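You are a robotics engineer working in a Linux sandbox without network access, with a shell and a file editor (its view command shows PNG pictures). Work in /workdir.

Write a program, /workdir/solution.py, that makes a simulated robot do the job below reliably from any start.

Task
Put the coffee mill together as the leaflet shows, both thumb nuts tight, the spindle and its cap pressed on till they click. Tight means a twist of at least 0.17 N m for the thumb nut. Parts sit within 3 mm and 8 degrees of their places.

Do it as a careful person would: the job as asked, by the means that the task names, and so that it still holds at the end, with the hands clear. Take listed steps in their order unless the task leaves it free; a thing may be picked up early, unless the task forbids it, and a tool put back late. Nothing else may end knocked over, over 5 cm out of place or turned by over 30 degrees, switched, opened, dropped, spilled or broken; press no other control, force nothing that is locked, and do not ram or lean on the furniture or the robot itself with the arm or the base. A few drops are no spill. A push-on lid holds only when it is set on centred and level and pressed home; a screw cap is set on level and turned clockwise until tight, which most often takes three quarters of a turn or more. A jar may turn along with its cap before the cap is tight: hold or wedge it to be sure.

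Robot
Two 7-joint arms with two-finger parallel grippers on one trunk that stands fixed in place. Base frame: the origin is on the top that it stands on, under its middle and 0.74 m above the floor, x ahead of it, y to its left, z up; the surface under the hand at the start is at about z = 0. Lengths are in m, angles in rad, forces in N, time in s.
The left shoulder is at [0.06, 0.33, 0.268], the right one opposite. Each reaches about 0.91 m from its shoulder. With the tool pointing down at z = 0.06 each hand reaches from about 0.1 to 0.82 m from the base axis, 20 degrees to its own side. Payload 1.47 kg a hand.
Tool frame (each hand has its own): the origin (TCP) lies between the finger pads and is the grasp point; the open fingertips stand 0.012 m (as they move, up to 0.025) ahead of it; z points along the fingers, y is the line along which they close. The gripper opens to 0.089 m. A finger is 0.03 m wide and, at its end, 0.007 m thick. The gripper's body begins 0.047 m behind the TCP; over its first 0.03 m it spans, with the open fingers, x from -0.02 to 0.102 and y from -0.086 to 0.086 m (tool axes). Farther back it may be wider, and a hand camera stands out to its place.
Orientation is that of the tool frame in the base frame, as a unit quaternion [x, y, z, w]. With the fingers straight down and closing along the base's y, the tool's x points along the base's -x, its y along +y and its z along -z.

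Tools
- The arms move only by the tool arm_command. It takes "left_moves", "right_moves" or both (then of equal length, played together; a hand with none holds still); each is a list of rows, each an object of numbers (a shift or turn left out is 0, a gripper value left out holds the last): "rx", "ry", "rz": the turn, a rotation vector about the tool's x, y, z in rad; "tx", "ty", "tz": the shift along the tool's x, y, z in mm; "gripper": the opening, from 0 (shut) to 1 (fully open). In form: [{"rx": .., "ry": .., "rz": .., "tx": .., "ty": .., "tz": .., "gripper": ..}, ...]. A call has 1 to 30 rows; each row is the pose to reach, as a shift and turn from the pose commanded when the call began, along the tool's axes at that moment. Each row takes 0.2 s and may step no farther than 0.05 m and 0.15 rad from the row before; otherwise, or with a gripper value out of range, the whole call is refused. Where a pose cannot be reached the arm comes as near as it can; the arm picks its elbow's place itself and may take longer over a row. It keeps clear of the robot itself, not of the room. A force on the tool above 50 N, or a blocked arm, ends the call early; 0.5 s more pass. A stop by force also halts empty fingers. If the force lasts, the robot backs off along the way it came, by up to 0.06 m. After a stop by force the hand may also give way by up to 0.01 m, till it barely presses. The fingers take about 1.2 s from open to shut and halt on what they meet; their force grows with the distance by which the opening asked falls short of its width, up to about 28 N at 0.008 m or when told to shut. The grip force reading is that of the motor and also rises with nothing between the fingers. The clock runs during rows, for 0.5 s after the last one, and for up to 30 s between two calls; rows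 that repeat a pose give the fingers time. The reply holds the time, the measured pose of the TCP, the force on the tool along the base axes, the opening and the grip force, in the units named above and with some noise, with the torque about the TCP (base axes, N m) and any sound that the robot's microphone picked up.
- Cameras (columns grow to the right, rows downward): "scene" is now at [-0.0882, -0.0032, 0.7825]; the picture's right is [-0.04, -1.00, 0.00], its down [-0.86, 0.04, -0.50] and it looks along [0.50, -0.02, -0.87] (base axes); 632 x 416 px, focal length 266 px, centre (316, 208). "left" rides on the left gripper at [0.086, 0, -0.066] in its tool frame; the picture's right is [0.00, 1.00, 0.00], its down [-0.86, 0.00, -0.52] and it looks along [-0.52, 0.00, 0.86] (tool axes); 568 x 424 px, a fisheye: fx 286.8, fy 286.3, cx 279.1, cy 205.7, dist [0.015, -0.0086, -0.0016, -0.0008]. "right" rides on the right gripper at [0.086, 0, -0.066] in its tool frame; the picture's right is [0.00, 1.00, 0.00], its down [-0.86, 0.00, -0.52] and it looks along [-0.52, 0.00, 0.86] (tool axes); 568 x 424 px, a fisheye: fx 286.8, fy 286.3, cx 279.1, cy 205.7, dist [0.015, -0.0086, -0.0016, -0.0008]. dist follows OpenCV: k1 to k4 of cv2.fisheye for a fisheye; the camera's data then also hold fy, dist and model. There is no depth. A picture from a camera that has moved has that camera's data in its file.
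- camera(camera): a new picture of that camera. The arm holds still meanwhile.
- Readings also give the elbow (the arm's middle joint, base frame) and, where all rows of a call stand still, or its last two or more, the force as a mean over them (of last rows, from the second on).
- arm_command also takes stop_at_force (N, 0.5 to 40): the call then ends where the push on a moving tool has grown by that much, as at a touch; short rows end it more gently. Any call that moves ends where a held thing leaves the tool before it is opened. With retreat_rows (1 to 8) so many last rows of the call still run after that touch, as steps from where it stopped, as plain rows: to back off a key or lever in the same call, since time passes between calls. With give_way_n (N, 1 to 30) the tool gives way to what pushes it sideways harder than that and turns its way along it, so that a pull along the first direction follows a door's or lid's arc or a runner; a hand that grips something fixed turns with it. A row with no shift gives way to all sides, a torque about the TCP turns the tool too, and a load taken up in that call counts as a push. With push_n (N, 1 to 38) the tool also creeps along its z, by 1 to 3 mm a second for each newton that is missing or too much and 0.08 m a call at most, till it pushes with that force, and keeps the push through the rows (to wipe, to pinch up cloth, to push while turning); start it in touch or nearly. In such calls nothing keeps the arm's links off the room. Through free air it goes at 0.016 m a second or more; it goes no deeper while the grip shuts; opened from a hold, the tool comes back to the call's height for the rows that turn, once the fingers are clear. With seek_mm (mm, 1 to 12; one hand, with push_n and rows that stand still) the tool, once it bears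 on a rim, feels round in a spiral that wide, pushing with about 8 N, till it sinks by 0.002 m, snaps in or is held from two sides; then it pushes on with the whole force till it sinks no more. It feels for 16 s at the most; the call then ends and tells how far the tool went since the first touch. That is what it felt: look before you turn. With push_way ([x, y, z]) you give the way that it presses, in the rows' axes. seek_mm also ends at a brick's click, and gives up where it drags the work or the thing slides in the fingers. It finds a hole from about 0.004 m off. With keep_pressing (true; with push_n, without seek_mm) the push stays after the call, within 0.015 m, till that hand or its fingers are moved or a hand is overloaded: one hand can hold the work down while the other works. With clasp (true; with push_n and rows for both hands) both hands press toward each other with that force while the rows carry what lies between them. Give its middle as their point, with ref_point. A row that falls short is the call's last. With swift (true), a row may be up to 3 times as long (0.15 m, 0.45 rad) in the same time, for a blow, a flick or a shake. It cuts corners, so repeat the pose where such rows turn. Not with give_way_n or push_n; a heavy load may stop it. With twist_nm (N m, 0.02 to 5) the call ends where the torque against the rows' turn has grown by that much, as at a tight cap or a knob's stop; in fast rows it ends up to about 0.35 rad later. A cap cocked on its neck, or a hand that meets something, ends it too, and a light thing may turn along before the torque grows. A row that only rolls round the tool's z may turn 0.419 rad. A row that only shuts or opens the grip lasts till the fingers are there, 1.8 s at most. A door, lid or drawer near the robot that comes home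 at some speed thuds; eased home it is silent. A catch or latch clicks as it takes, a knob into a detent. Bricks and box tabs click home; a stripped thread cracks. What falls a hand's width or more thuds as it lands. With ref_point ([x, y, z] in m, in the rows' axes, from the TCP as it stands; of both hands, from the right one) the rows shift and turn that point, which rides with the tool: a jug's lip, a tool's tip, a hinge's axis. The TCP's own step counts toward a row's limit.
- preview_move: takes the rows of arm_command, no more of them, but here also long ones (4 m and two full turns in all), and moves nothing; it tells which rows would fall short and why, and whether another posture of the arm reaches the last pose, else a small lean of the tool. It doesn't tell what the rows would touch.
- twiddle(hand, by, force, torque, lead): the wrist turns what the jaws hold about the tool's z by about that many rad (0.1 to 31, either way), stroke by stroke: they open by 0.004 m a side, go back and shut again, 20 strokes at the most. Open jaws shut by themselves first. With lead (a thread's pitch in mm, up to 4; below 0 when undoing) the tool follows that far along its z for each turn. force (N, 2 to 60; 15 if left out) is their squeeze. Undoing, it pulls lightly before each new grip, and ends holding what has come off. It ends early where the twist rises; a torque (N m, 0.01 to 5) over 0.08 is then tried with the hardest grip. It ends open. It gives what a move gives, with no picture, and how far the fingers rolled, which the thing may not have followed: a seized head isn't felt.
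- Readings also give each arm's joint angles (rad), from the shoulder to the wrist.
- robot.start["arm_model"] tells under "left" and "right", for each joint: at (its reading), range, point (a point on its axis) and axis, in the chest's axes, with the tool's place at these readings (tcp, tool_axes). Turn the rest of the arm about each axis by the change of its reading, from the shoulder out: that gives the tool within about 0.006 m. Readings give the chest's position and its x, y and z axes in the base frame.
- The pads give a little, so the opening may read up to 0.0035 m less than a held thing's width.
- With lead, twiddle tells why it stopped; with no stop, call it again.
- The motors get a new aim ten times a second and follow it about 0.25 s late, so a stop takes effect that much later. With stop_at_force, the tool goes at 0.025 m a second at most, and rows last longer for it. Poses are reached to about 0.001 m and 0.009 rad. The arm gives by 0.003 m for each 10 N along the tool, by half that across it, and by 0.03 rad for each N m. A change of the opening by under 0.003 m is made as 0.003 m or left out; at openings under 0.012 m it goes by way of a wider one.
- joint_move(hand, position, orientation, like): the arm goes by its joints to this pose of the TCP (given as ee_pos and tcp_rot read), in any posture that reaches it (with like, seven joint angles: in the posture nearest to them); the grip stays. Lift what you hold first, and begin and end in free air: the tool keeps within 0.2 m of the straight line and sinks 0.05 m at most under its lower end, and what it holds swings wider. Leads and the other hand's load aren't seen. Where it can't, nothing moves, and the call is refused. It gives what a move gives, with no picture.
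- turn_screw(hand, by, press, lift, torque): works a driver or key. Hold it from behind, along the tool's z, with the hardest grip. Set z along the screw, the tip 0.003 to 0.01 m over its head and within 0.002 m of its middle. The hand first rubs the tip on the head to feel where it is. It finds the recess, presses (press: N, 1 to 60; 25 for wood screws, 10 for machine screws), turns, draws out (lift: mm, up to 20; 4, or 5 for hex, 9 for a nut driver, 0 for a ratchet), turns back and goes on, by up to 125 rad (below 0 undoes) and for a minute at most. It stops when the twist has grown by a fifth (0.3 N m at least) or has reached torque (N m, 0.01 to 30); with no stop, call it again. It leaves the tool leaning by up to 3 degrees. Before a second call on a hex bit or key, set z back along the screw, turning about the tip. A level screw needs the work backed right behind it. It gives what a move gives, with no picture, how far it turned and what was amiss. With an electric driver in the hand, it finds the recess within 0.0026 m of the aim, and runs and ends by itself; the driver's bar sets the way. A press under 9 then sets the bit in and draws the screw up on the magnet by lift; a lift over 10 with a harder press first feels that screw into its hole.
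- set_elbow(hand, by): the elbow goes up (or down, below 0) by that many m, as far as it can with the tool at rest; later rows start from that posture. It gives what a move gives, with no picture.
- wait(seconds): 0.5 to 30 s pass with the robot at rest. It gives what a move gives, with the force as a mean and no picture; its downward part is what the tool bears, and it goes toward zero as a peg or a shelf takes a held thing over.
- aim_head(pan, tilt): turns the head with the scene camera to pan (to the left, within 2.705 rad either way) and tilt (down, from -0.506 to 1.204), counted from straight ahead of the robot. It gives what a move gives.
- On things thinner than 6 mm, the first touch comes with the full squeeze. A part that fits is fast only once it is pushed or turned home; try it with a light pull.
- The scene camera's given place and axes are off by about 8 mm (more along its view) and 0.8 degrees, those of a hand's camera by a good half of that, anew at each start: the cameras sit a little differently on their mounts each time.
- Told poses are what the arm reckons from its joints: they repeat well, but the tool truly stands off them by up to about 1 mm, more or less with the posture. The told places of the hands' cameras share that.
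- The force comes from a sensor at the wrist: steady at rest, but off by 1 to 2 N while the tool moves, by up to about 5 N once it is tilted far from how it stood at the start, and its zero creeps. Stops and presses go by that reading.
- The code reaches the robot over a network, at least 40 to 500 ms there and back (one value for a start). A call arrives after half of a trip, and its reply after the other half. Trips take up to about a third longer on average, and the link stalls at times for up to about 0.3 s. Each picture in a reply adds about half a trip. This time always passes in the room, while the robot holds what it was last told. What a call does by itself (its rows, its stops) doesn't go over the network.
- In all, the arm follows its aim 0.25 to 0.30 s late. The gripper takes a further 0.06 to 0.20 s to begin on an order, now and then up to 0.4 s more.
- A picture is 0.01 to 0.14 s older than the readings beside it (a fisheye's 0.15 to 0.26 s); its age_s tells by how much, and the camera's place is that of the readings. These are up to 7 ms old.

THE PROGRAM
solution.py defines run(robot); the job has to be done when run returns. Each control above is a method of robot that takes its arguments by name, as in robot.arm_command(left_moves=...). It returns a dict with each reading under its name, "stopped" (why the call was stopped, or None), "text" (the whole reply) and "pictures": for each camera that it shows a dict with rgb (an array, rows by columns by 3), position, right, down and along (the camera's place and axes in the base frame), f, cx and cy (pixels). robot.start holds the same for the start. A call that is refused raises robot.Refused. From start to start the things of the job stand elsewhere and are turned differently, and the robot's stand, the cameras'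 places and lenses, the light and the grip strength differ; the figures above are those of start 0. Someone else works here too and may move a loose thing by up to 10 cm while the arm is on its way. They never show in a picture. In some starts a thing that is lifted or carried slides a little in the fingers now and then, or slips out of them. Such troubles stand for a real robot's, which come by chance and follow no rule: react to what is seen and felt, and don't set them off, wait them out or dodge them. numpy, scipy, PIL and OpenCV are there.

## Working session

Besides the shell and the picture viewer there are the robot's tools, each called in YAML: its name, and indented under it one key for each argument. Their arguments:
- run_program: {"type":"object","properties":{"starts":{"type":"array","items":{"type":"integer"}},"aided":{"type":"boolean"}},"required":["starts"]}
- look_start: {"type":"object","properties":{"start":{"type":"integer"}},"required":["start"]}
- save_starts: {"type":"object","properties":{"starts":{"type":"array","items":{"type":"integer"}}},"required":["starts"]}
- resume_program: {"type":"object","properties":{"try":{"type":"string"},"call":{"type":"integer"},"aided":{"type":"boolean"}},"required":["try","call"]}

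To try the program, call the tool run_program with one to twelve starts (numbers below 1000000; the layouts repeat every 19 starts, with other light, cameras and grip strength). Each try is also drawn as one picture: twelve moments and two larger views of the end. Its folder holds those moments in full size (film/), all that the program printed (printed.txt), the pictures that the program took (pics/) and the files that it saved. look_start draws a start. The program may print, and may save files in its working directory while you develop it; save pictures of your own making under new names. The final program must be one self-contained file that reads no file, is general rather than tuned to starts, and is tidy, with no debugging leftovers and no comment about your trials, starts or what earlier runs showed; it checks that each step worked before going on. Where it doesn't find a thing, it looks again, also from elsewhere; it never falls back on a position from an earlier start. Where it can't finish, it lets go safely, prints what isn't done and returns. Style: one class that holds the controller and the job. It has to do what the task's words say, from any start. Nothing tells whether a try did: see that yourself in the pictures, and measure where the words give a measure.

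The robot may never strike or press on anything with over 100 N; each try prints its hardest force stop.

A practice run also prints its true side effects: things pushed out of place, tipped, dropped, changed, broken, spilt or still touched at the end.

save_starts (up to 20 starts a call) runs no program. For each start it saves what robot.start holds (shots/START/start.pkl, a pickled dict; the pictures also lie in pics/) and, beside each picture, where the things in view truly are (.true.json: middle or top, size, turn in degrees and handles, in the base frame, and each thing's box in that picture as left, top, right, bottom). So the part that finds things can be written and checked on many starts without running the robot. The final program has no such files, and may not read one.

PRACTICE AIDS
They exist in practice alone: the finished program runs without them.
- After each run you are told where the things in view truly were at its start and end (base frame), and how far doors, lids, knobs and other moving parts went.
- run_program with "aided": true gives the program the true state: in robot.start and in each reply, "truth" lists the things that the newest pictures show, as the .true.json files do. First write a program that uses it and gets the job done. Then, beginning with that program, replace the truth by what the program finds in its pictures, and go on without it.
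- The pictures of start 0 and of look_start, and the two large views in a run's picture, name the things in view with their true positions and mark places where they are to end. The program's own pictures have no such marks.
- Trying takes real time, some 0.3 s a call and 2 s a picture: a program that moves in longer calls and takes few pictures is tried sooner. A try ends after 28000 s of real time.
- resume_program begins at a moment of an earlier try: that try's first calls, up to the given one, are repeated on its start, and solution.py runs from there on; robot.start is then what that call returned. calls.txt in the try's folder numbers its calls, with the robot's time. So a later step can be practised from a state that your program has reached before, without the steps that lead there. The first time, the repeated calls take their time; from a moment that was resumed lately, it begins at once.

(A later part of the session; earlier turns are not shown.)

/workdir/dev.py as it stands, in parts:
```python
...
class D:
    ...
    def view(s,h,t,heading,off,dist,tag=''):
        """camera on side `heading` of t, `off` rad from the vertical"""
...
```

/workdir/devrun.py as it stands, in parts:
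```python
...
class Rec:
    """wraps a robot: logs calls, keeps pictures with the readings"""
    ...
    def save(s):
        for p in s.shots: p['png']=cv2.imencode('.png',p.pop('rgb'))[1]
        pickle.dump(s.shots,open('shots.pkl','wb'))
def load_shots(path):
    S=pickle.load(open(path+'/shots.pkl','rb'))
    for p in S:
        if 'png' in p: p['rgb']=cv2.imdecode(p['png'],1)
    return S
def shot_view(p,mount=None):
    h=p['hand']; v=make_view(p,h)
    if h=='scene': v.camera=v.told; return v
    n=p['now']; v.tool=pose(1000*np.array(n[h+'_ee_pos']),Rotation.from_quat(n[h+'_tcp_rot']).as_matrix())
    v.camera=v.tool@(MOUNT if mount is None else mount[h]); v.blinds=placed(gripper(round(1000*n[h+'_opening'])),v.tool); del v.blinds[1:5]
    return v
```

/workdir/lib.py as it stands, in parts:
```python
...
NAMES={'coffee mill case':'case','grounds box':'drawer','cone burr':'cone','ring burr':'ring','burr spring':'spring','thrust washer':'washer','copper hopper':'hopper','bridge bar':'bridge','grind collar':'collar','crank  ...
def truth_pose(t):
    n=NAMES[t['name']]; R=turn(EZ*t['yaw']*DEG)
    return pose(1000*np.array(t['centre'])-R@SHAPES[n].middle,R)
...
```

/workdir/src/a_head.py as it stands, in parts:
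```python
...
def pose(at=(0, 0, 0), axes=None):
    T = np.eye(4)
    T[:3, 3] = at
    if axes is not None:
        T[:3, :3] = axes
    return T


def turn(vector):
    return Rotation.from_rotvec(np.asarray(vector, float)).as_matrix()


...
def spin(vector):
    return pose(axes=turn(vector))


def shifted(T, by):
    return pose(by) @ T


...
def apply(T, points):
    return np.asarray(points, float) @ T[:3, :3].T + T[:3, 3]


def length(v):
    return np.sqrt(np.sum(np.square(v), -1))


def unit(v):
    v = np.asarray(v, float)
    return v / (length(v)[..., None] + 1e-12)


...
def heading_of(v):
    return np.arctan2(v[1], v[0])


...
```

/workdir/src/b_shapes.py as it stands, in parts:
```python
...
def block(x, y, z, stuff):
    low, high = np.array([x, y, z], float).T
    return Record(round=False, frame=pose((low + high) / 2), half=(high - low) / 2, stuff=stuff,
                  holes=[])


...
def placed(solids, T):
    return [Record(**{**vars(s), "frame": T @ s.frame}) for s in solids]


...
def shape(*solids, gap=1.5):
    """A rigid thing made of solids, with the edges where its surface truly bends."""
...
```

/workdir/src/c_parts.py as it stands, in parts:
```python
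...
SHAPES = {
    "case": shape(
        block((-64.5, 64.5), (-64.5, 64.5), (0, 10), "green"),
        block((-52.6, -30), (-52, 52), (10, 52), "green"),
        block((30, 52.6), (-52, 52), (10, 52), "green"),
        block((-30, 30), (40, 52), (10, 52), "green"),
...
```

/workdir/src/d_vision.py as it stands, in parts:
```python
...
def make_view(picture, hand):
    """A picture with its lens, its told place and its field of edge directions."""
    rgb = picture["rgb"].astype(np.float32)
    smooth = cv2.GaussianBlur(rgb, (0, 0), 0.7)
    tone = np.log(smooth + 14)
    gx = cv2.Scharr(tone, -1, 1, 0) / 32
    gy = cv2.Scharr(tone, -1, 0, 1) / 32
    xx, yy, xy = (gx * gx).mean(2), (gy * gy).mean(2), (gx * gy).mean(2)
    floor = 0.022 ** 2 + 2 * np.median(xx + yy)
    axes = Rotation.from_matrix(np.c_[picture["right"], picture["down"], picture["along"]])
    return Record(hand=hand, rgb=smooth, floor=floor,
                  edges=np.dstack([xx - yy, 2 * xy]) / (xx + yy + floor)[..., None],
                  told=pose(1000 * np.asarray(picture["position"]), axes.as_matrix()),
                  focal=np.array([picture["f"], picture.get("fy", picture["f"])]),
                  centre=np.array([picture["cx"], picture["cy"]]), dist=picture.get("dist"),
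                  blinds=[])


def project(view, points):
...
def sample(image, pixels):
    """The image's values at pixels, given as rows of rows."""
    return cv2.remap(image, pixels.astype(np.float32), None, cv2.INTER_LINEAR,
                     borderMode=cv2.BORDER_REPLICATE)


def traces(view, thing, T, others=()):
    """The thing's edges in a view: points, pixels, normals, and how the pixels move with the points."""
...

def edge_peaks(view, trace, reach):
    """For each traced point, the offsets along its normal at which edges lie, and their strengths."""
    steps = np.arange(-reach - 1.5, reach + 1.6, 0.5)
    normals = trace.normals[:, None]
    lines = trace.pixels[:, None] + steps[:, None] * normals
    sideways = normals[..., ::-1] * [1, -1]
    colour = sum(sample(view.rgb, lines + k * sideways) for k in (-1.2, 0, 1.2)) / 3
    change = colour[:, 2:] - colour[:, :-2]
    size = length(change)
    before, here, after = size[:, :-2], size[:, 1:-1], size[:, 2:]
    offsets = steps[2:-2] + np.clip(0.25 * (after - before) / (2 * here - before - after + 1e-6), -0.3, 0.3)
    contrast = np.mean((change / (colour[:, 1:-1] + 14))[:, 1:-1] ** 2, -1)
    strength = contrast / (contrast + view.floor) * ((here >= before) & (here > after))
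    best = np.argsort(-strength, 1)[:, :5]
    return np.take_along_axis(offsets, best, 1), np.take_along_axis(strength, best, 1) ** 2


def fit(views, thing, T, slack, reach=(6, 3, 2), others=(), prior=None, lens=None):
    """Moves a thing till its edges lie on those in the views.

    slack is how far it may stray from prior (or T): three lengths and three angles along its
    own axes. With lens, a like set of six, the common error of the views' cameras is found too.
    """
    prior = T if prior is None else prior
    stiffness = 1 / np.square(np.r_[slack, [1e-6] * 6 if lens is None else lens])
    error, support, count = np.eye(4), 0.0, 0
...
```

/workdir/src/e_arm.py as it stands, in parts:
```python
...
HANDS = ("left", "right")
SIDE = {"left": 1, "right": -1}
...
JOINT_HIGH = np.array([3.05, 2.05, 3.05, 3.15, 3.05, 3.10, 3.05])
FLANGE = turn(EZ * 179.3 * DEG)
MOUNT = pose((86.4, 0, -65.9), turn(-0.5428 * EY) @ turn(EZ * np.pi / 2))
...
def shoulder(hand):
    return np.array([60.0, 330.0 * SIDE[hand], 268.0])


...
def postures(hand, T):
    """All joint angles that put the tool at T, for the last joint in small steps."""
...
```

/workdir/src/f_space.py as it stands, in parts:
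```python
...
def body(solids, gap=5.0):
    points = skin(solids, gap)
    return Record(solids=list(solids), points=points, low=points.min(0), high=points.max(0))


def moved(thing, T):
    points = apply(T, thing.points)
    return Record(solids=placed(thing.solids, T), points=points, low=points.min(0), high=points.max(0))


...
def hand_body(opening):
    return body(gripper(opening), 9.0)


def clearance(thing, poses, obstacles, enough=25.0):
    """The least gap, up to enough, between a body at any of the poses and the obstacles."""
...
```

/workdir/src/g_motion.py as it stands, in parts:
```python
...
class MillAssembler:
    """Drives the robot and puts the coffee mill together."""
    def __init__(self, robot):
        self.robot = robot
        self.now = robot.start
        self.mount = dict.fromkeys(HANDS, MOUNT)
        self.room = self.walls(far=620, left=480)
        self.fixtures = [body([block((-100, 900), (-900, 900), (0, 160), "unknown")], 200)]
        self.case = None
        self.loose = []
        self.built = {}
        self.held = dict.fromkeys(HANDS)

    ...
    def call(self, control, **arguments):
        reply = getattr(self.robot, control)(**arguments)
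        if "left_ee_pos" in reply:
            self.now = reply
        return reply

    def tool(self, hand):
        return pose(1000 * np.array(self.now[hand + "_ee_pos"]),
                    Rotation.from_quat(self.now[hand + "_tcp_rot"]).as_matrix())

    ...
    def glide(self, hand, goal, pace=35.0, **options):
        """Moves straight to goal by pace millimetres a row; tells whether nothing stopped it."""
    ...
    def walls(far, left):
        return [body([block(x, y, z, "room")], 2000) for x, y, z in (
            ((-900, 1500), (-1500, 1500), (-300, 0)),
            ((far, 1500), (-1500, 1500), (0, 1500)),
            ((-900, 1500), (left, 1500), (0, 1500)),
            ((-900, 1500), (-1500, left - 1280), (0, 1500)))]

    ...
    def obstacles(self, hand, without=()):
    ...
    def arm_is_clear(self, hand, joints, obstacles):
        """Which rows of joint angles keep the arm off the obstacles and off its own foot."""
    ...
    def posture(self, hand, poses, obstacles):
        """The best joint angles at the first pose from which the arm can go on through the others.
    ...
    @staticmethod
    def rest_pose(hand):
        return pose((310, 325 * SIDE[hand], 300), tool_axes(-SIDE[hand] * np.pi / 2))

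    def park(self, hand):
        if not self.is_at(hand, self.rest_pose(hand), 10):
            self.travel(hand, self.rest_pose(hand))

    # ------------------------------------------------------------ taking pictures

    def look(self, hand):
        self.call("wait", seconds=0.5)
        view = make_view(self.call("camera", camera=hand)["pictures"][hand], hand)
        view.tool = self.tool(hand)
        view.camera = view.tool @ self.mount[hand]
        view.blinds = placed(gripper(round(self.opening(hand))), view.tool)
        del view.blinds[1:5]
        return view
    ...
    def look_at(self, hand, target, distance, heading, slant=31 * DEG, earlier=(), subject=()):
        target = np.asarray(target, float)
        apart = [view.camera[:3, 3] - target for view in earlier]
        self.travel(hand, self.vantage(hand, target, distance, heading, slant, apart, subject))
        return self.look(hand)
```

View /workdir/v/a.png

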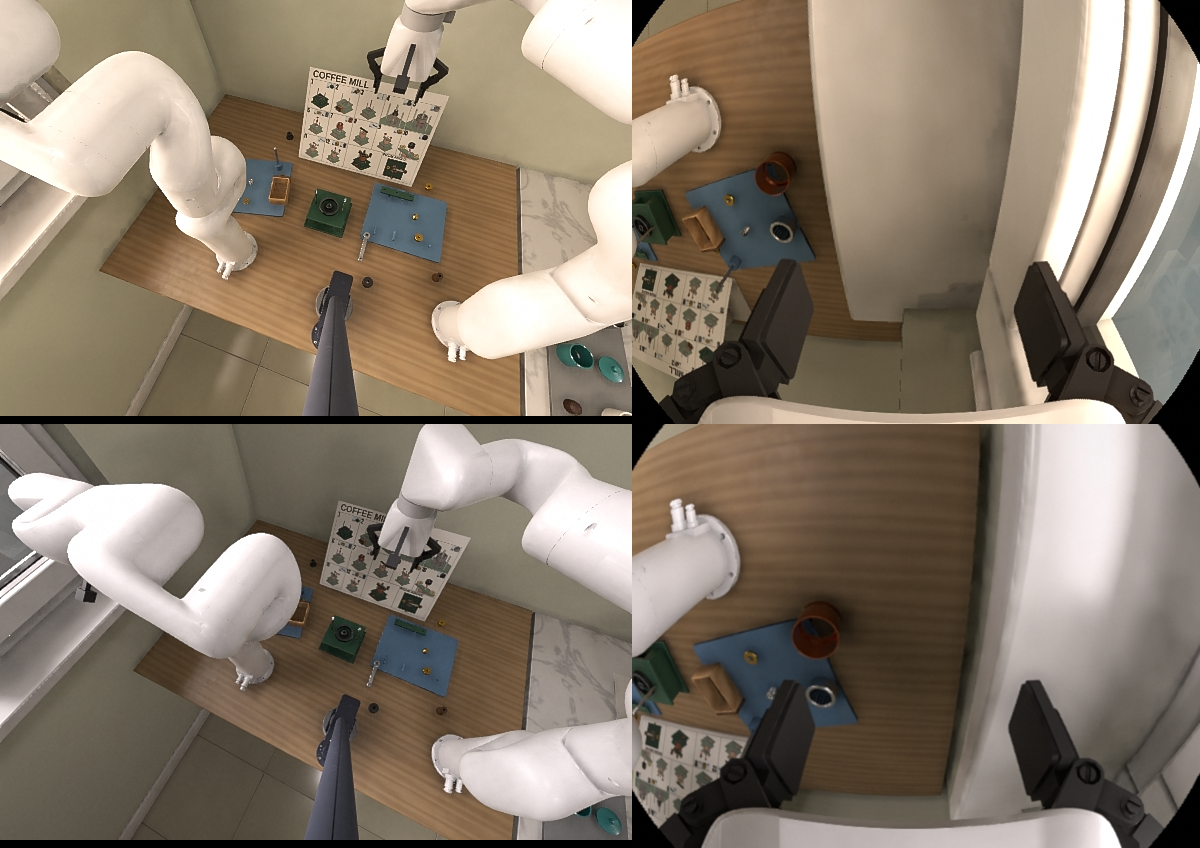

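```bash
cd /workdir && cat > lib.py.new <<'E'
import glob as _g, os as _o, linecache as _l
_src='\n\n'.join(open(_f).read().rstrip('\n')+'\n' for _f in sorted(_g.glob('/workdir/src/[a-y]_*.py')))
_name='/workdir/joined.py'
if not _o.path.exists(_name) or open(_name).read()!=_src: open(_name,'w').write(_src)
exec(compile(_src, _name, 'exec'), globals())
E
tail -n +4 lib.py >> lib.py.new && mv lib.py.new lib.py && sed -i 's/FLANGE = turn(EZ \* 179.3 \* DEG)/FLANGE = turn(EZ * np.pi)/' src/e_arm.py && python3 t_ik.py | head -6 | cut -c1-60
python3 - <<'E'
import re
p='/workdir/src/g_motion.py'; s=open(p).read()
s=s.replace('''    # ------------------------------------------------------------ taking pictures
''','''    def draw_in(self, hand):
        """Brings the hand straight toward its shoulder, away from whatever it stands near."""
        T = self.tool(hand)
        out = (T[:3, 3] - shoulder(hand)) * [1, 1, 0]
        T[:3, 3] = shoulder(hand) * [1, 1, 0] + 250 * unit(out) + max(T[2, 3], 300) * EZ
        self.glide(hand, T)

    # ------------------------------------------------------------ taking pictures
''').replace("self.walls(far=620, left=480)","self.walls(far=700, left=800)")
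open(p,'w').write(s)
E
cat > solution.py <<'E'
import os; os.environ['OPENBLAS_NUM_THREADS']='1'
import sys; sys.path.insert(0,'/workdir')
from devrun import *
def run(robot):
    rec=Rec(robot); m=MillAssembler(rec); t0=time.process_time()
    try:
        for h in HANDS: m.draw_in(h)
        for h in HANDS: m.park(h)
        m.call('aim_head',pan=0,tilt=1.08); m.call('wait',seconds=.5); r=m.call('camera',camera='scene')
        c=[t for t in r['truth'] if t['name']=='coffee mill case'][0]; C=truth_pose(c)
        L=1000*np.array([t for t in r['truth'] if t['name']=='coffee mill leaflet'][0]['centre'])
        m.room=m.walls(far=L[0]+130,left=L[1]+580)
        m.fixtures.append(body([block((L[0]-100,L[0]+100),(L[1]-215,L[1]+215),(0,270),'paper')],40))
        for h in HANDS:
            s=SIDE[h]; rec.tag='case'; vs=[]
            for k,(hd,sl) in enumerate(((-100,35),(0,20),(100,35),(170,45))):
                vs.append(m.look_at(h,C[:3,3]+60*EZ,250,heading_of(C[:3,3]-shoulder(h))+hd*DEG,sl*DEG,earlier=vs))
            rec.tag='survey'
            for x,y,hd in ((90,160,20),(300,130,0),(400,200,180),(480,380,180),(280,400,0)):
                m.look_at(h,(x,y*s,0),320,hd*DEG*s,12*DEG)
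            m.park(h)
    except Exception: traceback.print_exc(file=sys.stdout)
    print('cpu',time.process_time()-t0)
    rec.save()
E
```

```text
left [-0.37  0.29  0.65 -0.05 -0.01  0.  ] 106 8.86359430296
right [0.41 0.   0.78 0.02 0.1  0.03] 127 1.0128076155524468
left [ 0.12 -0.12  0.48 -0.01  0.06  0.07] 113 8.84256223798
right [-0.46 -0.33 -0.12 -0.02 -0.03  0.04] 60 1.99253236132
left [ 0.21 -0.25 -0.3   0.02 -0.09  0.11] 115 9.99449412120
right [-0.4   0.11 -0.06 -0.11 -0.06  0.03] 95 1.47002765515
```

run_program:
  starts: [39]
  aided: true

```text
start 39: the program ran to its end; ended at 9 s after 3 calls; force stops 0; side effects: none; picture: runs/008_start39/film.png
truly, at the start (base frame, m): coffee mill case middle [0.266, 0.098, 0.072], turned -90.0 degrees; grounds box middle [0.3, 0.28, 0.027], turned 103.0 degrees; cone burr middle [0.541, 0.342, 0.012], turned -91.0 degrees; ring burr middle [0.285, 0.483, 0.02], turned -110.0 degrees; burr spring middle [0.296, 0.39, 0.019], turned -77.0 degrees; thrust washer middle [0.222, 0.374, 0.018], turned -77.0 degrees; copper hopper middle [0.163, 0.503, 0.03], turned 118.0 degrees; bridge bar middle [0.41, -0.1, 0.02], turned -90.0 degrees; grind collar middle [0.093, -0.075, 0.009], turned -59.0 degrees; crank arm middle [0.195, -0.038, 0.018], turned -179.0 degrees; crank grip middle [0.171, -0.263, 0.018], turned 172.0 degrees; mill spindle middle [0.387, 0.323, 0.063], turned -77.0 degrees; thumb nut middle [0.276, -0.193, 0.015], turned -32.0 degrees; thumb nut middle [0.48, -0.2, 0.007], turned -158.0 degrees; spindle cap middle [0.345, -0.173, 0.016], turned -80.0 degrees; coffee mill leaflet middle [0.558, 0.067, 0.133], turned -89.0 degrees
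truly, at the end (base frame, m): coffee mill case middle [0.266, 0.098, 0.072], turned -90.0 degrees; grounds box middle [0.3, 0.28, 0.027], turned 103.0 degrees; cone burr middle [0.541, 0.342, 0.012], turned -91.0 degrees; ring burr middle [0.285, 0.483, 0.02], turned -110.0 degrees; burr spring middle [0.296, 0.39, 0.019], turned -77.0 degrees; thrust washer middle [0.222, 0.374, 0.018], turned -77.0 degrees; copper hopper middle [0.163, 0.503, 0.03], turned 118.0 degrees; bridge bar middle [0.41, -0.1, 0.02], turned -90.0 degrees; grind collar middle [0.093, -0.075, 0.009], turned -59.0 degrees; crank arm middle [0.195, -0.038, 0.018], turned -179.0 degrees; crank grip middle [0.171, -0.263, 0.018], turned 172.0 degrees; mill spindle middle [0.387, 0.323, 0.063], turned -77.0 degrees; thumb nut middle [0.276, -0.193, 0.015], turned -32.0 degrees; thumb nut middle [0.48, -0.2, 0.007], turned -158.0 degrees; spindle cap middle [0.345, -0.173, 0.016], turned -80.0 degrees; blue burr board middle [0.292, 0.384, 0.017], turned -77.0 degrees
Traceback (most recent call last):
  File "solution.py", line 8, in run
    for h in HANDS: m.park(h)
                    ~~~~~~^^^
  File "/workdir/joined.py", line 720, in park
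    self.travel(hand, self.rest_pose(hand))
    ~~~~~~~~~~~^^^^^^^^^^^^^^^^^^^^^^^^^^^^
  File "/workdir/joined.py", line 694, in travel
    raise Trouble("no way for the arm")
lib.Trouble: no way for the arm
cpu 0.10922822800000004
```

```bash
cd /workdir && cat runs/008_start39/log.txt | cut -c1-260; cat > t_park.py <<'E'
from lib import *
class Fake:
    class Refused(Exception): pass
    def __init__(s,st): s.start=st
st=pickle.load(open('shots/39/start.pkl','rb'))
m=MillAssembler(Fake(st))
for h in HANDS:
    T=m.rest_pose(h); obs=m.obstacles(h)
    print(h,[round(clearance(hand_body(89),[T],[o],60)) for o in obs])
    q=postures(h,T); print(len(q),[int(m.arm_is_clear(h,q,[o]).sum()) for o in obs], m.posture(h,[T],obs))
E
python3 t_park.py
```

```text
1 t=1.8 arm_command left {'rows': 5, 'last': {'tx': 2.89, 'ty': -150.36, 'tz': 0.29}} p [65.0, 579.2, 360.9] F [-0.3, -0.2, -0.1] M [0.02, -0.04, 0.0] o 88.8 g 0.0 
2 t=4.5 arm_command right {'rows': 8, 'last': {'tx': 210.62, 'ty': -175.02}} p [251.7, -170.6, 360.7] F [-0.1, 0.1, -0.2] M [-0.01, -0.01, 0.01] o 88.8 g 0.0 
3 t=9.1 joint_move left {} p [309.9, 325.1, 300.0] F [-0.3, 0.2, 0.3] M [-0.03, -0.04, 0.01] o 88.8 g 0.1 
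left [60, 60, 60, 60, 60, 60, 60, 60, 60, 60]
176 [176, 176, 176, 176, 155, 176, 176, 156, 176, 176] namespace(joints=array([ 0.02, -0.81, -0.  ,  2.49, -0.  ,  1.46, -1.55]), cost=np.float64(5.426011933328975e-07))
right [60, 60, 60, 60, 60, 60, 60, 60, 60, 60]
176 [176, 176, 176, 83, 155, 176, 176, 156, 176, 176] namespace(joints=array([ 0.02, -0.81, -0.  ,  2.49, -0.  ,  1.46, -1.55]), cost=np.float64(5.426011933053022e-07))
```

```bash
cd /workdir && sed -i 's/((-900, 1500), (-1500, left - 1280), (0, 1500)))\]/((-900, 1500), (-1500, left - 1400), (0, 200)))]/' src/g_motion.py && grep -n "left - 1" src/g_motion.py
```

```text
70:            ((-900, 1500), (-1500, left - 1400), (0, 200)))]
```

run_program:
  starts: [39]
  aided: true

```text
start 39: the program ran to its end; ended at 15 s after 7 calls; force stops 0; side effects: none; picture: runs/009_start39/film.png
truly, at the start (base frame, m): coffee mill case middle [0.266, 0.098, 0.072], turned -90.0 degrees; grounds box middle [0.3, 0.28, 0.027], turned 103.0 degrees; cone burr middle [0.541, 0.342, 0.012], turned -91.0 degrees; ring burr middle [0.285, 0.483, 0.02], turned -110.0 degrees; burr spring middle [0.296, 0.39, 0.019], turned -77.0 degrees; thrust washer middle [0.222, 0.374, 0.018], turned -77.0 degrees; copper hopper middle [0.163, 0.503, 0.03], turned 118.0 degrees; bridge bar middle [0.41, -0.1, 0.02], turned -90.0 degrees; grind collar middle [0.093, -0.075, 0.009], turned -59.0 degrees; crank arm middle [0.195, -0.038, 0.018], turned -179.0 degrees; crank grip middle [0.171, -0.263, 0.018], turned 172.0 degrees; mill spindle middle [0.387, 0.323, 0.063], turned -77.0 degrees; thumb nut middle [0.276, -0.193, 0.015], turned -32.0 degrees; thumb nut middle [0.48, -0.2, 0.007],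 turned -158.0 degrees; spindle cap middle [0.345, -0.173, 0.016], turned -80.0 degrees; coffee mill leaflet middle [0.558, 0.067, 0.133], turned -89.0 degrees
truly, at the end (base frame, m): coffee mill case middle [0.266, 0.098, 0.072], turned -90.0 degrees; grounds box middle [0.3, 0.28, 0.027], turned 103.0 degrees; cone burr middle [0.541, 0.342, 0.012], turned -91.0 degrees; ring burr middle [0.285, 0.483, 0.02], turned -110.0 degrees; burr spring middle [0.296, 0.39, 0.019], turned -77.0 degrees; thrust washer middle [0.222, 0.374, 0.018], turned -77.0 degrees; copper hopper middle [0.163, 0.503, 0.03], turned 118.0 degrees; bridge bar middle [0.41, -0.1, 0.02], turned -90.0 degrees; grind collar middle [0.093, -0.075, 0.009], turned -59.0 degrees; crank arm middle [0.195, -0.038, 0.018], turned -179.0 degrees; crank grip middle [0.171, -0.263, 0.018], turned 172.0 degrees; mill spindle middle [0.387, 0.323, 0.063], turned -77.0 degrees; thumb nut middle [0.276, -0.193, 0.015], turned -32.0 degrees; thumb nut middle [0.48, -0.2, 0.007], turned -158.0 degrees; spindle cap middle [0.345, -0.173, 0.016], turned -80.0 degrees; blue burr board middle [0.292, 0.384, 0.017], turned -77.0 degrees
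Traceback (most recent call last):
  File "solution.py", line 11, in run
    L=1000*np.array([t for t in r['truth'] if t['name']=='coffee mill leaflet'][0]['centre'])
                    ~~~~~~~~~~~~~~~~~~~~~~~~~~~~~~~~~~~~~~~~~~~~~~~~~~~~~~~~~~~^^^
IndexError: list index out of range
cpu 0.06355285
```

```bash
cd /workdir && ls runs/009_start39/pics; python3 -c "
import cv2,glob
f=sorted(glob.glob('runs/009_start39/pics/*scene*.png'))[-1]
cv2.imwrite('v/a.png',cv2.resize(cv2.imread(f),None,fx=2,fy=2,interpolation=cv2.INTER_CUBIC))
"; cat shots/0/pics/000_scene.true.json | python3 -c "
import json,sys
d=json.load(sys.stdin); print([k for k in d]); 
for t in d['things']:
    if 'leaf' in t['name'] or 'board' in t['name'] or 'case' in t['name']: print(t)"
```

```text
000_left.json
000_left.png
000_right.json
000_right.png
000_scene.json
000_scene.png
009_scene.json
009_scene.png
['time_s', 'things']
{'name': 'coffee mill case', 'centre': [0.284, -0.033, 0.072], 'size': [0.13, 0.13, 0.143], 'yaw': -100.0, 'tilt': 0, 'foot_top_z': [0.0, 0.143], 'box': [298, 201, 343, 247]}
{'name': 'blue crank board', 'centre': [0.38, -0.295, 0.01], 'size': [0.25, 0.22, 0.02], 'yaw': -90.0, 'tilt': 0, 'foot_top_z': [0.0, 0.02], 'box': [357, 172, 441, 229]}
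```

View /workdir/v/a.png

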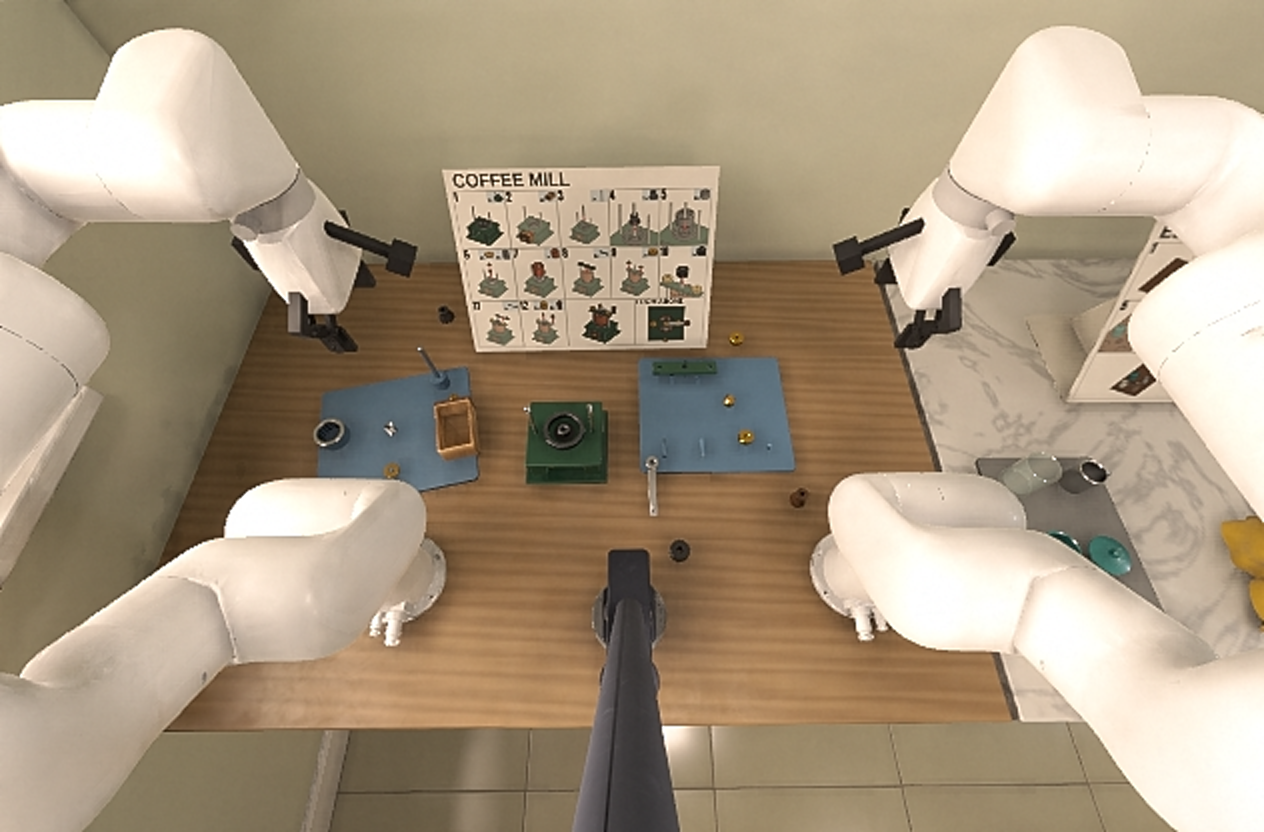

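```bash
cd /workdir && cat > t_leaf.py <<'E'
from devrun import *
p=load_shots('runs/009_start39')[0]; v=shot_view(p)
print(v.camera[:3,3],v.focal)
def ray(u,w): return v.camera[:3,:3]@np.r_[(np.array([u,w])/2-.25-v.centre)/v.focal,1]
def g(u,w,z=0): r=ray(u,w); return v.camera[:3,3]+r*(z-v.camera[2,3])/r[2]
print('foot',g(476,352),g(707,349))
for z in (255,265): print('top',g(443,170,z),g(719,167,z))
print('table far',g(277,262),g(875,261),'near',g(170,731),g(1012,721),'left',g(165,565))
print('case',g(527,483,10),g(607,483,10), 'board',g(640,358,8),g(778,358,8),g(795,470,8),g(640,472,8))
for z in (0,50,100,150,200,300): print('mast',z,g(609,552,z),g(649,552,z))
print('foot',g(591,625),g(667,625), 'base',g(446,575),g(810,575))
E
python3 t_leaf.py
```

```text
[-90.6  -0.1 780.1] [258.4 258.4]
foot [459.66 286.02   0.  ] [ 465.84 -137.77    0.  ]
top [621.12 291.65 255.  ] [ 627.67 -135.11  255.  ]
top [607.56 286.09 265.  ] [ 613.99 -132.54  265.  ]
table far [682.55 722.4    0.  ] [ 683.81 -495.16    0.  ] near [-134.25  597.29    0.  ] [-124.45 -494.06    0.  ] left [ 76.56 693.17   0.  ]
case [201.13 166.26  10.  ] [200.97  39.84  10.  ] board [440.53 -14.27   8.  ] [ 440.22 -262.93    8.  ] [ 223.48 -261.23    8.  ] [220.35 -12.5    8.  ]
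mast 0 [94.93 34.94  0.  ] [ 94.86 -25.1    0.  ]
mast 50 [83.04 32.69 50.  ] [ 82.97 -23.49  50.  ]
mast 100 [ 71.15  30.45 100.  ] [ 71.08 -21.89 100.  ]
mast 150 [ 59.26  28.2  150.  ] [ 59.2  -20.29 150.  ]
mast 200 [ 47.36  25.95 200.  ] [ 47.31 -18.69 200.  ]
mast 300 [ 23.58  21.46 300.  ] [ 23.54 -15.48 300.  ]
foot [-7.22 58.22  0.  ] [ -7.35 -48.78   0.  ] base [ 61.6  273.91   0.  ] [  60.95 -261.26    0.  ]
```

```bash
cd /workdir && python3 - <<'E'
p='src/c_parts.py'; s=open(p).read()
s=s.rstrip()[:-1]+'''    "table": shape(block((-403, 403), (-603, 603), (-1, 0), "wood"), gap=20),
    "leaflet": shape(*placed([block((0, 1), (-210, 210), (0, 302), "paper")], spin(EY * 29.3 * DEG)), gap=10),
}
'''
open(p,'w').write(s)
p='src/d_vision.py'; s=open(p).read()
s=s.replace('''def edge_peaks(''','''def grid(reach, step):
    """Level shifts that cover a square or, with two reaches, an oblong."""
    x, y = (np.arange(-int(r / step), int(r / step) + 1) * step for r in np.broadcast_to(reach, 2))
    return np.stack(np.meshgrid(x, y, [0.0]), -1).reshape(-1, 3)


def agreement(view, thing, T, shifts, blur=0.0):
    """How well the thing's edges lie along those in the view, for each shift of its pose."""
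    trace = traces(view, thing, T)
    if len(trace.points) < 8:
        return np.zeros(len(shifts))
    if blur not in view.fields:
        view.fields[blur] = cv2.GaussianBlur(view.fields[0], (0, 0), blur)
    x, y = trace.normals.T
    found = sample(view.fields[blur], project(view, trace.points + shifts[:, None]))
    return (found[..., 0] @ (x * x - y * y) + found[..., 1] @ (2 * x * y)) / len(x)


def best_match(views, thing, poses, shifts, blur):
    """The shifted pose, of all those given, that agrees best with the views."""
    scores = np.array([sum(agreement(v, thing, T, shifts, blur) for v in views) for T in poses]) / len(views)
    i, k = np.unravel_index(np.argmax(scores), scores.shape)
    return Record(pose=shifted(poses[i], shifts[k]), score=scores[i, k])


def edge_peaks(''').replace("edges=np.dstack([xx - yy, 2 * xy]) / (xx + yy + floor)[..., None],","fields={0: np.dstack([xx - yy, 2 * xy]) / (xx + yy + floor)[..., None]},")
open(p,'w').write(s)
E
cat > t_scene.py <<'E'
from devrun import *
def overlay(v,things,k=2):
    im=cv2.resize(np.clip(v.rgb,0,255).astype(np.uint8),None,fx=k,fy=k,interpolation=cv2.INTER_CUBIC)
    for th,T in things:
        for u,w in traces(v,th,T).pixels: cv2.circle(im,(int((u+.5)*k),int((w+.5)*k)),1,(255,0,255),-1)
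    return im
p=load_shots('runs/009_start39')[0]; v=shot_view(p)
t0=time.time()
a=best_match([v],SHAPES['table'],[pose((300,0,0),turn(EZ*y*DEG)) for y in (-2,0,2)],grid((160,260),7),1.5)
b=best_match([v],SHAPES['leaflet'],[pose((480,0,0),turn(EZ*y*DEG)) for y in range(-9,10,3)],grid((160,260),7),1.5)
print(a.pose[:3,3],a.score,b.pose[:3,3],b.score,time.time()-t0)
for n,r in (('table',a),('leaflet',b)):
    f=fit([v],SHAPES[n],r.pose,[10,10,.01,1e-4,1e-4,.05],(4,2)); print(f.pose[:3,3],heading_of(f.pose[:,0])/DEG,f.support); r.pose=f.pose
save('v/a.png',[overlay(v,[(SHAPES['table'],a.pose),(SHAPES['leaflet'],b.pose)])],1)
E
python3 t_scene.py
```

```text
[272. 105.   0.] 0.3102069797247039 [466.  77.   0.] 0.6202280880431781 0.6184389591217041
[273.95 102.84   0.  ] 0.3734607997096067 0.4025680694323042
[466.76  74.97   0.  ] 1.2527173661828848 0.7428935055429245
```

```bash
cd /workdir
cat > src/h_find.py <<'E'
    # ------------------------------------------------------------ the room and the case

    def overview(self):
        """A picture of the whole table from the head, with both hands out of the way."""
        for hand in HANDS:
            self.park(hand)
        self.call("aim_head", pan=0.0, tilt=1.08)
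        self.call("wait", seconds=0.5)
        view = make_view(self.call("camera", camera="scene")["pictures"]["scene"], "scene")
        view.camera = view.told
        return view

    def find_room(self, view):
        """Places the walls, which stand along the table's far and left edges, and the leaflet."""
        found = {}
        for kind, ahead, turns_by in (("table", 300, (-2, 0, 2)), ("leaflet", 480, range(-9, 10, 3))):
            poses = [pose((ahead, 0, 0), turn(EZ * a * DEG)) for a in turns_by]
            rough = best_match([view], SHAPES[kind], poses, grid((160, 260), 7), 1.5)
            found[kind] = fit([view], SHAPES[kind], rough.pose, sliding(10, 0.05), (4, 2)).pose
        self.table, self.leaflet = found["table"], found["leaflet"]
        far, left, _ = apply(self.table, SHAPES["table"].hull).max(0)
        self.room = self.walls(far - 5, left - 5)
        sheet = block((-3, 60), (-214, 214), (-30, 306), "paper")
        prop = block((60, 195), (-214, 214), (0, 110), "paper")
        self.fixtures.append(moved(body([*placed([sheet], spin(EY * 29.3 * DEG)), prop], 12), self.leaflet))
E
python3 - <<'E'
p='/workdir/src/d_vision.py'; s=open(p).read()
s=s.replace('''def fit(views''','''def sliding(by, turning=1e-4):
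    """The slack of a thing that can only slide and turn on a level top."""
    return [by, by, 0.01, 1e-4, 1e-4, turning]


def fit(views''')
open(p,'w').write(s)
E
cat > mklay.py <<'E'
from lib import *
import glob
L={}
for s in list(range(19))+list(range(20,40)):
    for c in ['scene','left','right']:
        for t in json.load(open(f'shots/{s}/pics/000_{c}.true.json'))['things']:
            l=L.setdefault(s%19,[])
            if not any(u['name']==t['name'] and length(np.array(u['centre'])-t['centre'])<.01 for u in l): l.append(t)
pickle.dump(L,open('layouts.pkl','wb'))
for k,l in L.items(): print(k,len(l),[n for n in list(NAMES)+['coffee mill leaflet','blue crank board','blue burr board'] if not any(t['name']==n for t in l)],sum(t['name']=='thumb nut' for t in l))
E
python3 mklay.py
cat > solution.py <<'E'
import os; os.environ['OPENBLAS_NUM_THREADS']='1'
import sys; sys.path.insert(0,'/workdir')
from devrun import *
def run(robot):
    rec=Rec(robot); m=MillAssembler(rec); t0=time.process_time()
    try:
        for h in HANDS: m.draw_in(h)
        v=m.overview(); m.find_room(v); print(m.table[:2,3],m.leaflet[:2,3])
        c=[t for t in rec.latest if t['name']=='coffee mill case'][0]; C=truth_pose(c)
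        for h in HANDS:
            s=SIDE[h]; rec.tag='case'; vs=[]
            for k,(hd,sl) in enumerate(((-100,35),(0,20),(100,35),(170,45))):
                vs.append(m.look_at(h,C[:3,3]+60*EZ,250,heading_of(C[:3,3]-shoulder(h))+hd*DEG,sl*DEG,earlier=vs))
            rec.tag='survey'
            for x,y,hd in ((90,160,20),(300,130,0),(400,200,180),(480,380,180),(280,400,0)):
                m.look_at(h,(x,y*s,0),320,hd*DEG*s,12*DEG)
            m.park(h)
    except Exception: traceback.print_exc(file=sys.stdout)
    print('cpu',time.process_time()-t0)
    rec.save()
E
```

```text
0 16 ['coffee mill leaflet', 'blue burr board'] 2
1 16 ['blue crank board', 'blue burr board'] 2
2 16 ['coffee mill leaflet', 'blue burr board'] 2
3 17 ['blue burr board'] 2
4 17 ['blue crank board'] 2
5 16 ['blue crank board', 'blue burr board'] 2
6 17 ['coffee mill leaflet'] 2
7 17 ['blue crank board'] 2
8 16 ['blue crank board', 'blue burr board'] 2
9 16 ['blue crank board', 'blue burr board'] 2
10 17 ['blue crank board'] 2
11 17 ['blue crank board'] 2
12 16 ['blue crank board', 'blue burr board'] 2
13 17 ['coffee mill leaflet'] 2
14 16 ['coffee mill leaflet', 'blue burr board'] 2
15 17 ['blue crank board'] 2
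16 17 ['blue burr board'] 2
17 17 ['coffee mill leaflet'] 2
18 17 ['coffee mill leaflet'] 2
```

run_program:
  starts: [39]
  aided: true

```text
start 39: the program ran to its end; ended at 151 s after 75 calls; force stops 0; side effects: none; picture: runs/010_start39/film.png
truly, at the start (base frame, m): coffee mill case middle [0.266, 0.098, 0.072], turned -90.0 degrees; grounds box middle [0.3, 0.28, 0.027], turned 103.0 degrees; cone burr middle [0.541, 0.342, 0.012], turned -91.0 degrees; ring burr middle [0.285, 0.483, 0.02], turned -110.0 degrees; burr spring middle [0.296, 0.39, 0.019], turned -77.0 degrees; thrust washer middle [0.222, 0.374, 0.018], turned -77.0 degrees; copper hopper middle [0.163, 0.503, 0.03], turned 118.0 degrees; bridge bar middle [0.41, -0.1, 0.02], turned -90.0 degrees; grind collar middle [0.093, -0.075, 0.009], turned -59.0 degrees; crank arm middle [0.195, -0.038, 0.018], turned -179.0 degrees; crank grip middle [0.171, -0.263, 0.018], turned 172.0 degrees; mill spindle middle [0.387, 0.323, 0.063], turned -77.0 degrees; thumb nut middle [0.276, -0.193, 0.015], turned -32.0 degrees; thumb nut middle [0.48, -0.2, 0.007], turned -158.0 degrees; spindle cap middle [0.345, -0.173, 0.016], turned -80.0 degrees; coffee mill leaflet middle [0.558, 0.067, 0.133], turned -89.0 degrees
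truly, at the end (base frame, m): coffee mill case middle [0.266, 0.098, 0.072], turned -90.0 degrees; grounds box middle [0.3, 0.28, 0.027], turned 103.0 degrees; cone burr middle [0.541, 0.342, 0.012], turned -91.0 degrees; ring burr middle [0.285, 0.483, 0.02], turned -110.0 degrees; burr spring middle [0.296, 0.39, 0.019], turned -77.0 degrees; thrust washer middle [0.222, 0.374, 0.018], turned -77.0 degrees; copper hopper middle [0.163, 0.503, 0.03], turned 118.0 degrees; bridge bar middle [0.41, -0.1, 0.02], turned -90.0 degrees; grind collar middle [0.093, -0.075, 0.009], turned -59.0 degrees; crank arm middle [0.195, -0.038, 0.018], turned -179.0 degrees; crank grip middle [0.171, -0.263, 0.018], turned 172.0 degrees; mill spindle middle [0.387, 0.323, 0.063], turned -77.0 degrees; thumb nut middle [0.276, -0.193, 0.015], turned -32.0 degrees; thumb nut middle [0.48, -0.2, 0.007], turned -158.0 degrees; spindle cap middle [0.345, -0.173, 0.016], turned -80.0 degrees; blue burr board middle [0.292, 0.384, 0.017], turned -77.0 degrees
[273.9  102.78] [466.76  74.97]
cpu 3.478605859
```

```bash
cd /workdir && python3 - <<'E'
from devrun import *
S=load_shots('runs/010_start39')
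ims=[cv2.resize(p['rgb'],None,fx=.56,fy=.56,interpolation=cv2.INTER_AREA) for p in S[1:]]
save('v/a.png',ims,5)
E
grep -c . runs/010_start39/log.txt; grep -v camera runs/010_start39/log.txt | cut -c1-110 | head -40
```

```text
55
1 t=2.0 arm_command left {'rows': 5, 'last': {'tx': 2.89, 'ty': -150.36, 'tz': 0.29}} p [65.0, 579.5, 361.6] F
2 t=4.5 arm_command right {'rows': 8, 'last': {'tx': 210.6, 'ty': -174.95}} p [252.1, -170.5, 360.8] F [0.1, 0
3 t=9.1 joint_move left {} p [309.5, 324.8, 300.0] F [0.0, 0.4, -0.1] M [-0.06, 0.0, 0.0] o 88.8 g 0.0 
4 t=11.3 joint_move right {} p [309.3, -325.3, 299.3] F [-0.1, 0.2, -0.1] M [-0.04, -0.01, 0.0] o 88.8 g 0.0 
8 t=18.2 joint_move left {} p [220.9, 70.3, 205.6] F [-0.5, 0.4, 0.3] M [-0.05, -0.07, 0.0] o 88.8 g 0.0 
11 t=23.1 joint_move left {} p [274.6, 88.1, 213.8] F [-0.5, -0.2, -0.4] M [0.01, -0.08, 0.01] o 88.8 g 0.0 
14 t=28.0 joint_move left {} p [299.0, 139.0, 205.7] F [0.0, 0.1, -0.4] M [-0.02, 0.01, 0.0] o 88.8 g 0.1 
17 t=32.4 joint_move left {} p [226.1, 163.9, 194.1] F [0.0, -0.3, -0.1] M [0.04, -0.01, 0.01] o 88.8 g 0.0 
20 t=35.4 arm_command left {'rows': 1, 'last': {'tx': -6.19, 'ty': 0.01, 'tz': -24.94}} p [225.8, 164.1, 219.9
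21 t=36.8 arm_command left {'rows': 2, 'last': {'tx': -10.13, 'ty': -0.09, 'tz': -38.8}} p [225.4, 163.6, 260.
22 t=38.1 arm_command left {'rows': 2, 'last': {'tx': -9.79, 'ty': 0.64, 'tz': -38.68}} p [226.3, 163.5, 300.0
23 t=39.4 arm_command left {'rows': 2, 'last': {'tx': -11.73, 'ty': -0.13, 'tz': -48.61}} p [226.2, 163.8, 349
24 t=42.9 joint_move left {} p [96.0, 161.7, 349.9] F [0.0, 0.3, 0.0] M [-0.04, 0.0, -0.02] o 88.8 g 0.1 
25 t=44.6 arm_command left {'rows': 4, 'last': {'tx': -40.98, 'ty': -0.49, 'tz': 120.56}} p [96.1, 163.0, 221.
28 t=49.2 joint_move left {} p [306.4, 129.8, 222.5] F [-0.4, -0.4, 0.4] M [0.03, -0.07, 0.02] o 88.8 g 0.1 
31 t=56.3 joint_move left {} p [393.8, 197.8, 222.5] F [-0.3, -0.2, -0.1] M [0.01, -0.05, 0.0] o 88.8 g 0.1 
34 t=65.3 joint_move left {} p [475.4, 384.3, 222.3] F [-0.1, 0.2, -0.1] M [-0.02, -0.02, 0.0] o 88.8 g 0.0 
37 t=71.5 joint_move left {} p [344.0, 400.0, 213.1] F [-0.1, -0.3, 0.3] M [0.04, -0.01, 0.01] o 88.8 g 0.0 
40 t=76.1 joint_move left {} p [309.6, 324.8, 300.3] F [0.1, 0.0, -0.3] M [0.01, 0.01, 0.0] o 88.8 g 0.1 
41 t=80.5 joint_move right {} p [315.9, 83.9, 205.7] F [0.1, -0.2, -0.2] M [0.03, 0.0, 0.0] o 88.8 g 0.1 
44 t=86.1 joint_move right {} p [262.9, 110.7, 214.2] F [-0.1, 0.0, -0.3] M [0.01, -0.01, 0.0] o 88.8 g 0.0 
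47 t=91.0 joint_move right {} p [218.3, 76.0, 205.7] F [-0.1, -0.4, -0.5] M [0.05, -0.02, 0.01] o 88.8 g 0.2 
50 t=94.4 arm_command right {'rows': 1, 'last': {'tx': -0.94, 'ty': 0.03, 'tz': -14.17}} p [218.3, 76.0, 219.5
51 t=100.8 joint_move right {} p [271.9, 21.4, 220.2] F [-0.2, -0.2, -0.3] M [0.04, -0.03, -0.01] o 88.8 g 0.0
52 t=101.9 arm_command right {'rows': 1, 'last': {'tx': 6.51, 'ty': 0.16, 'tz': 25.13}} p [271.5, 21.2, 193.6]
55 t=105.0 arm_command right {'rows': 1, 'last': {'tx': -6.32, 'ty': 0.01, 'tz': -25.22}} p [271.8, 20.4, 220.
56 t=106.4 arm_command right {'rows': 2, 'last': {'tx': -10.49, 'ty': 0.16, 'tz': -38.51}} p [271.7, 21.8, 260
57 t=107.7 arm_command right {'rows': 2, 'last': {'tx': -9.1, 'ty': 0.16, 'tz': -38.75}} p [271.3, 21.6, 300.1
58 t=109.1 arm_command right {'rows': 2, 'last': {'tx': -11.72, 'ty': -0.24, 'tz': -48.51}} p [271.1, 20.9, 34
59 t=114.7 joint_move right {} p [309.6, -324.6, 299.7] F [-0.2, -0.2, -0.5] M [0.02, -0.03, 0.0] o 88.8 g 0.0
60 t=120.0 joint_move right {} p [95.7, -162.5, 222.6] F [-0.2, -0.4, -0.3] M [0.04, -0.03, 0.03] o 88.8 g 0.1
63 t=124.5 joint_move right {} p [306.0, -130.4, 222.4] F [0.0, -0.6, -0.5] M [0.06, -0.04, 0.03] o 88.8 g 0.0
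66 t=131.7 joint_move right {} p [393.8, -197.9, 222.4] F [-0.2, -0.3, -0.6] M [0.05, 0.0, -0.01] o 88.8 g 0.0
69 t=140.5 joint_move right {} p [475.0, -384.2, 222.7] F [-0.1, -0.3, -0.5] M [0.02, 0.0, 0.0] o 88.8 g 0.1 
72 t=146.6 joint_move right {} p [343.9, -399.7, 213.4] F [0.1, -0.2, -0.4] M [0.02, 0.02, 0.01] o 88.8 g 0.0 
75 t=151.2 joint_move right {} p [310.1, -324.5, 300.1] F [0.0, -0.3, -0.3] M [0.03, 0.0, 0.0] o 88.8 g 0.0 
```

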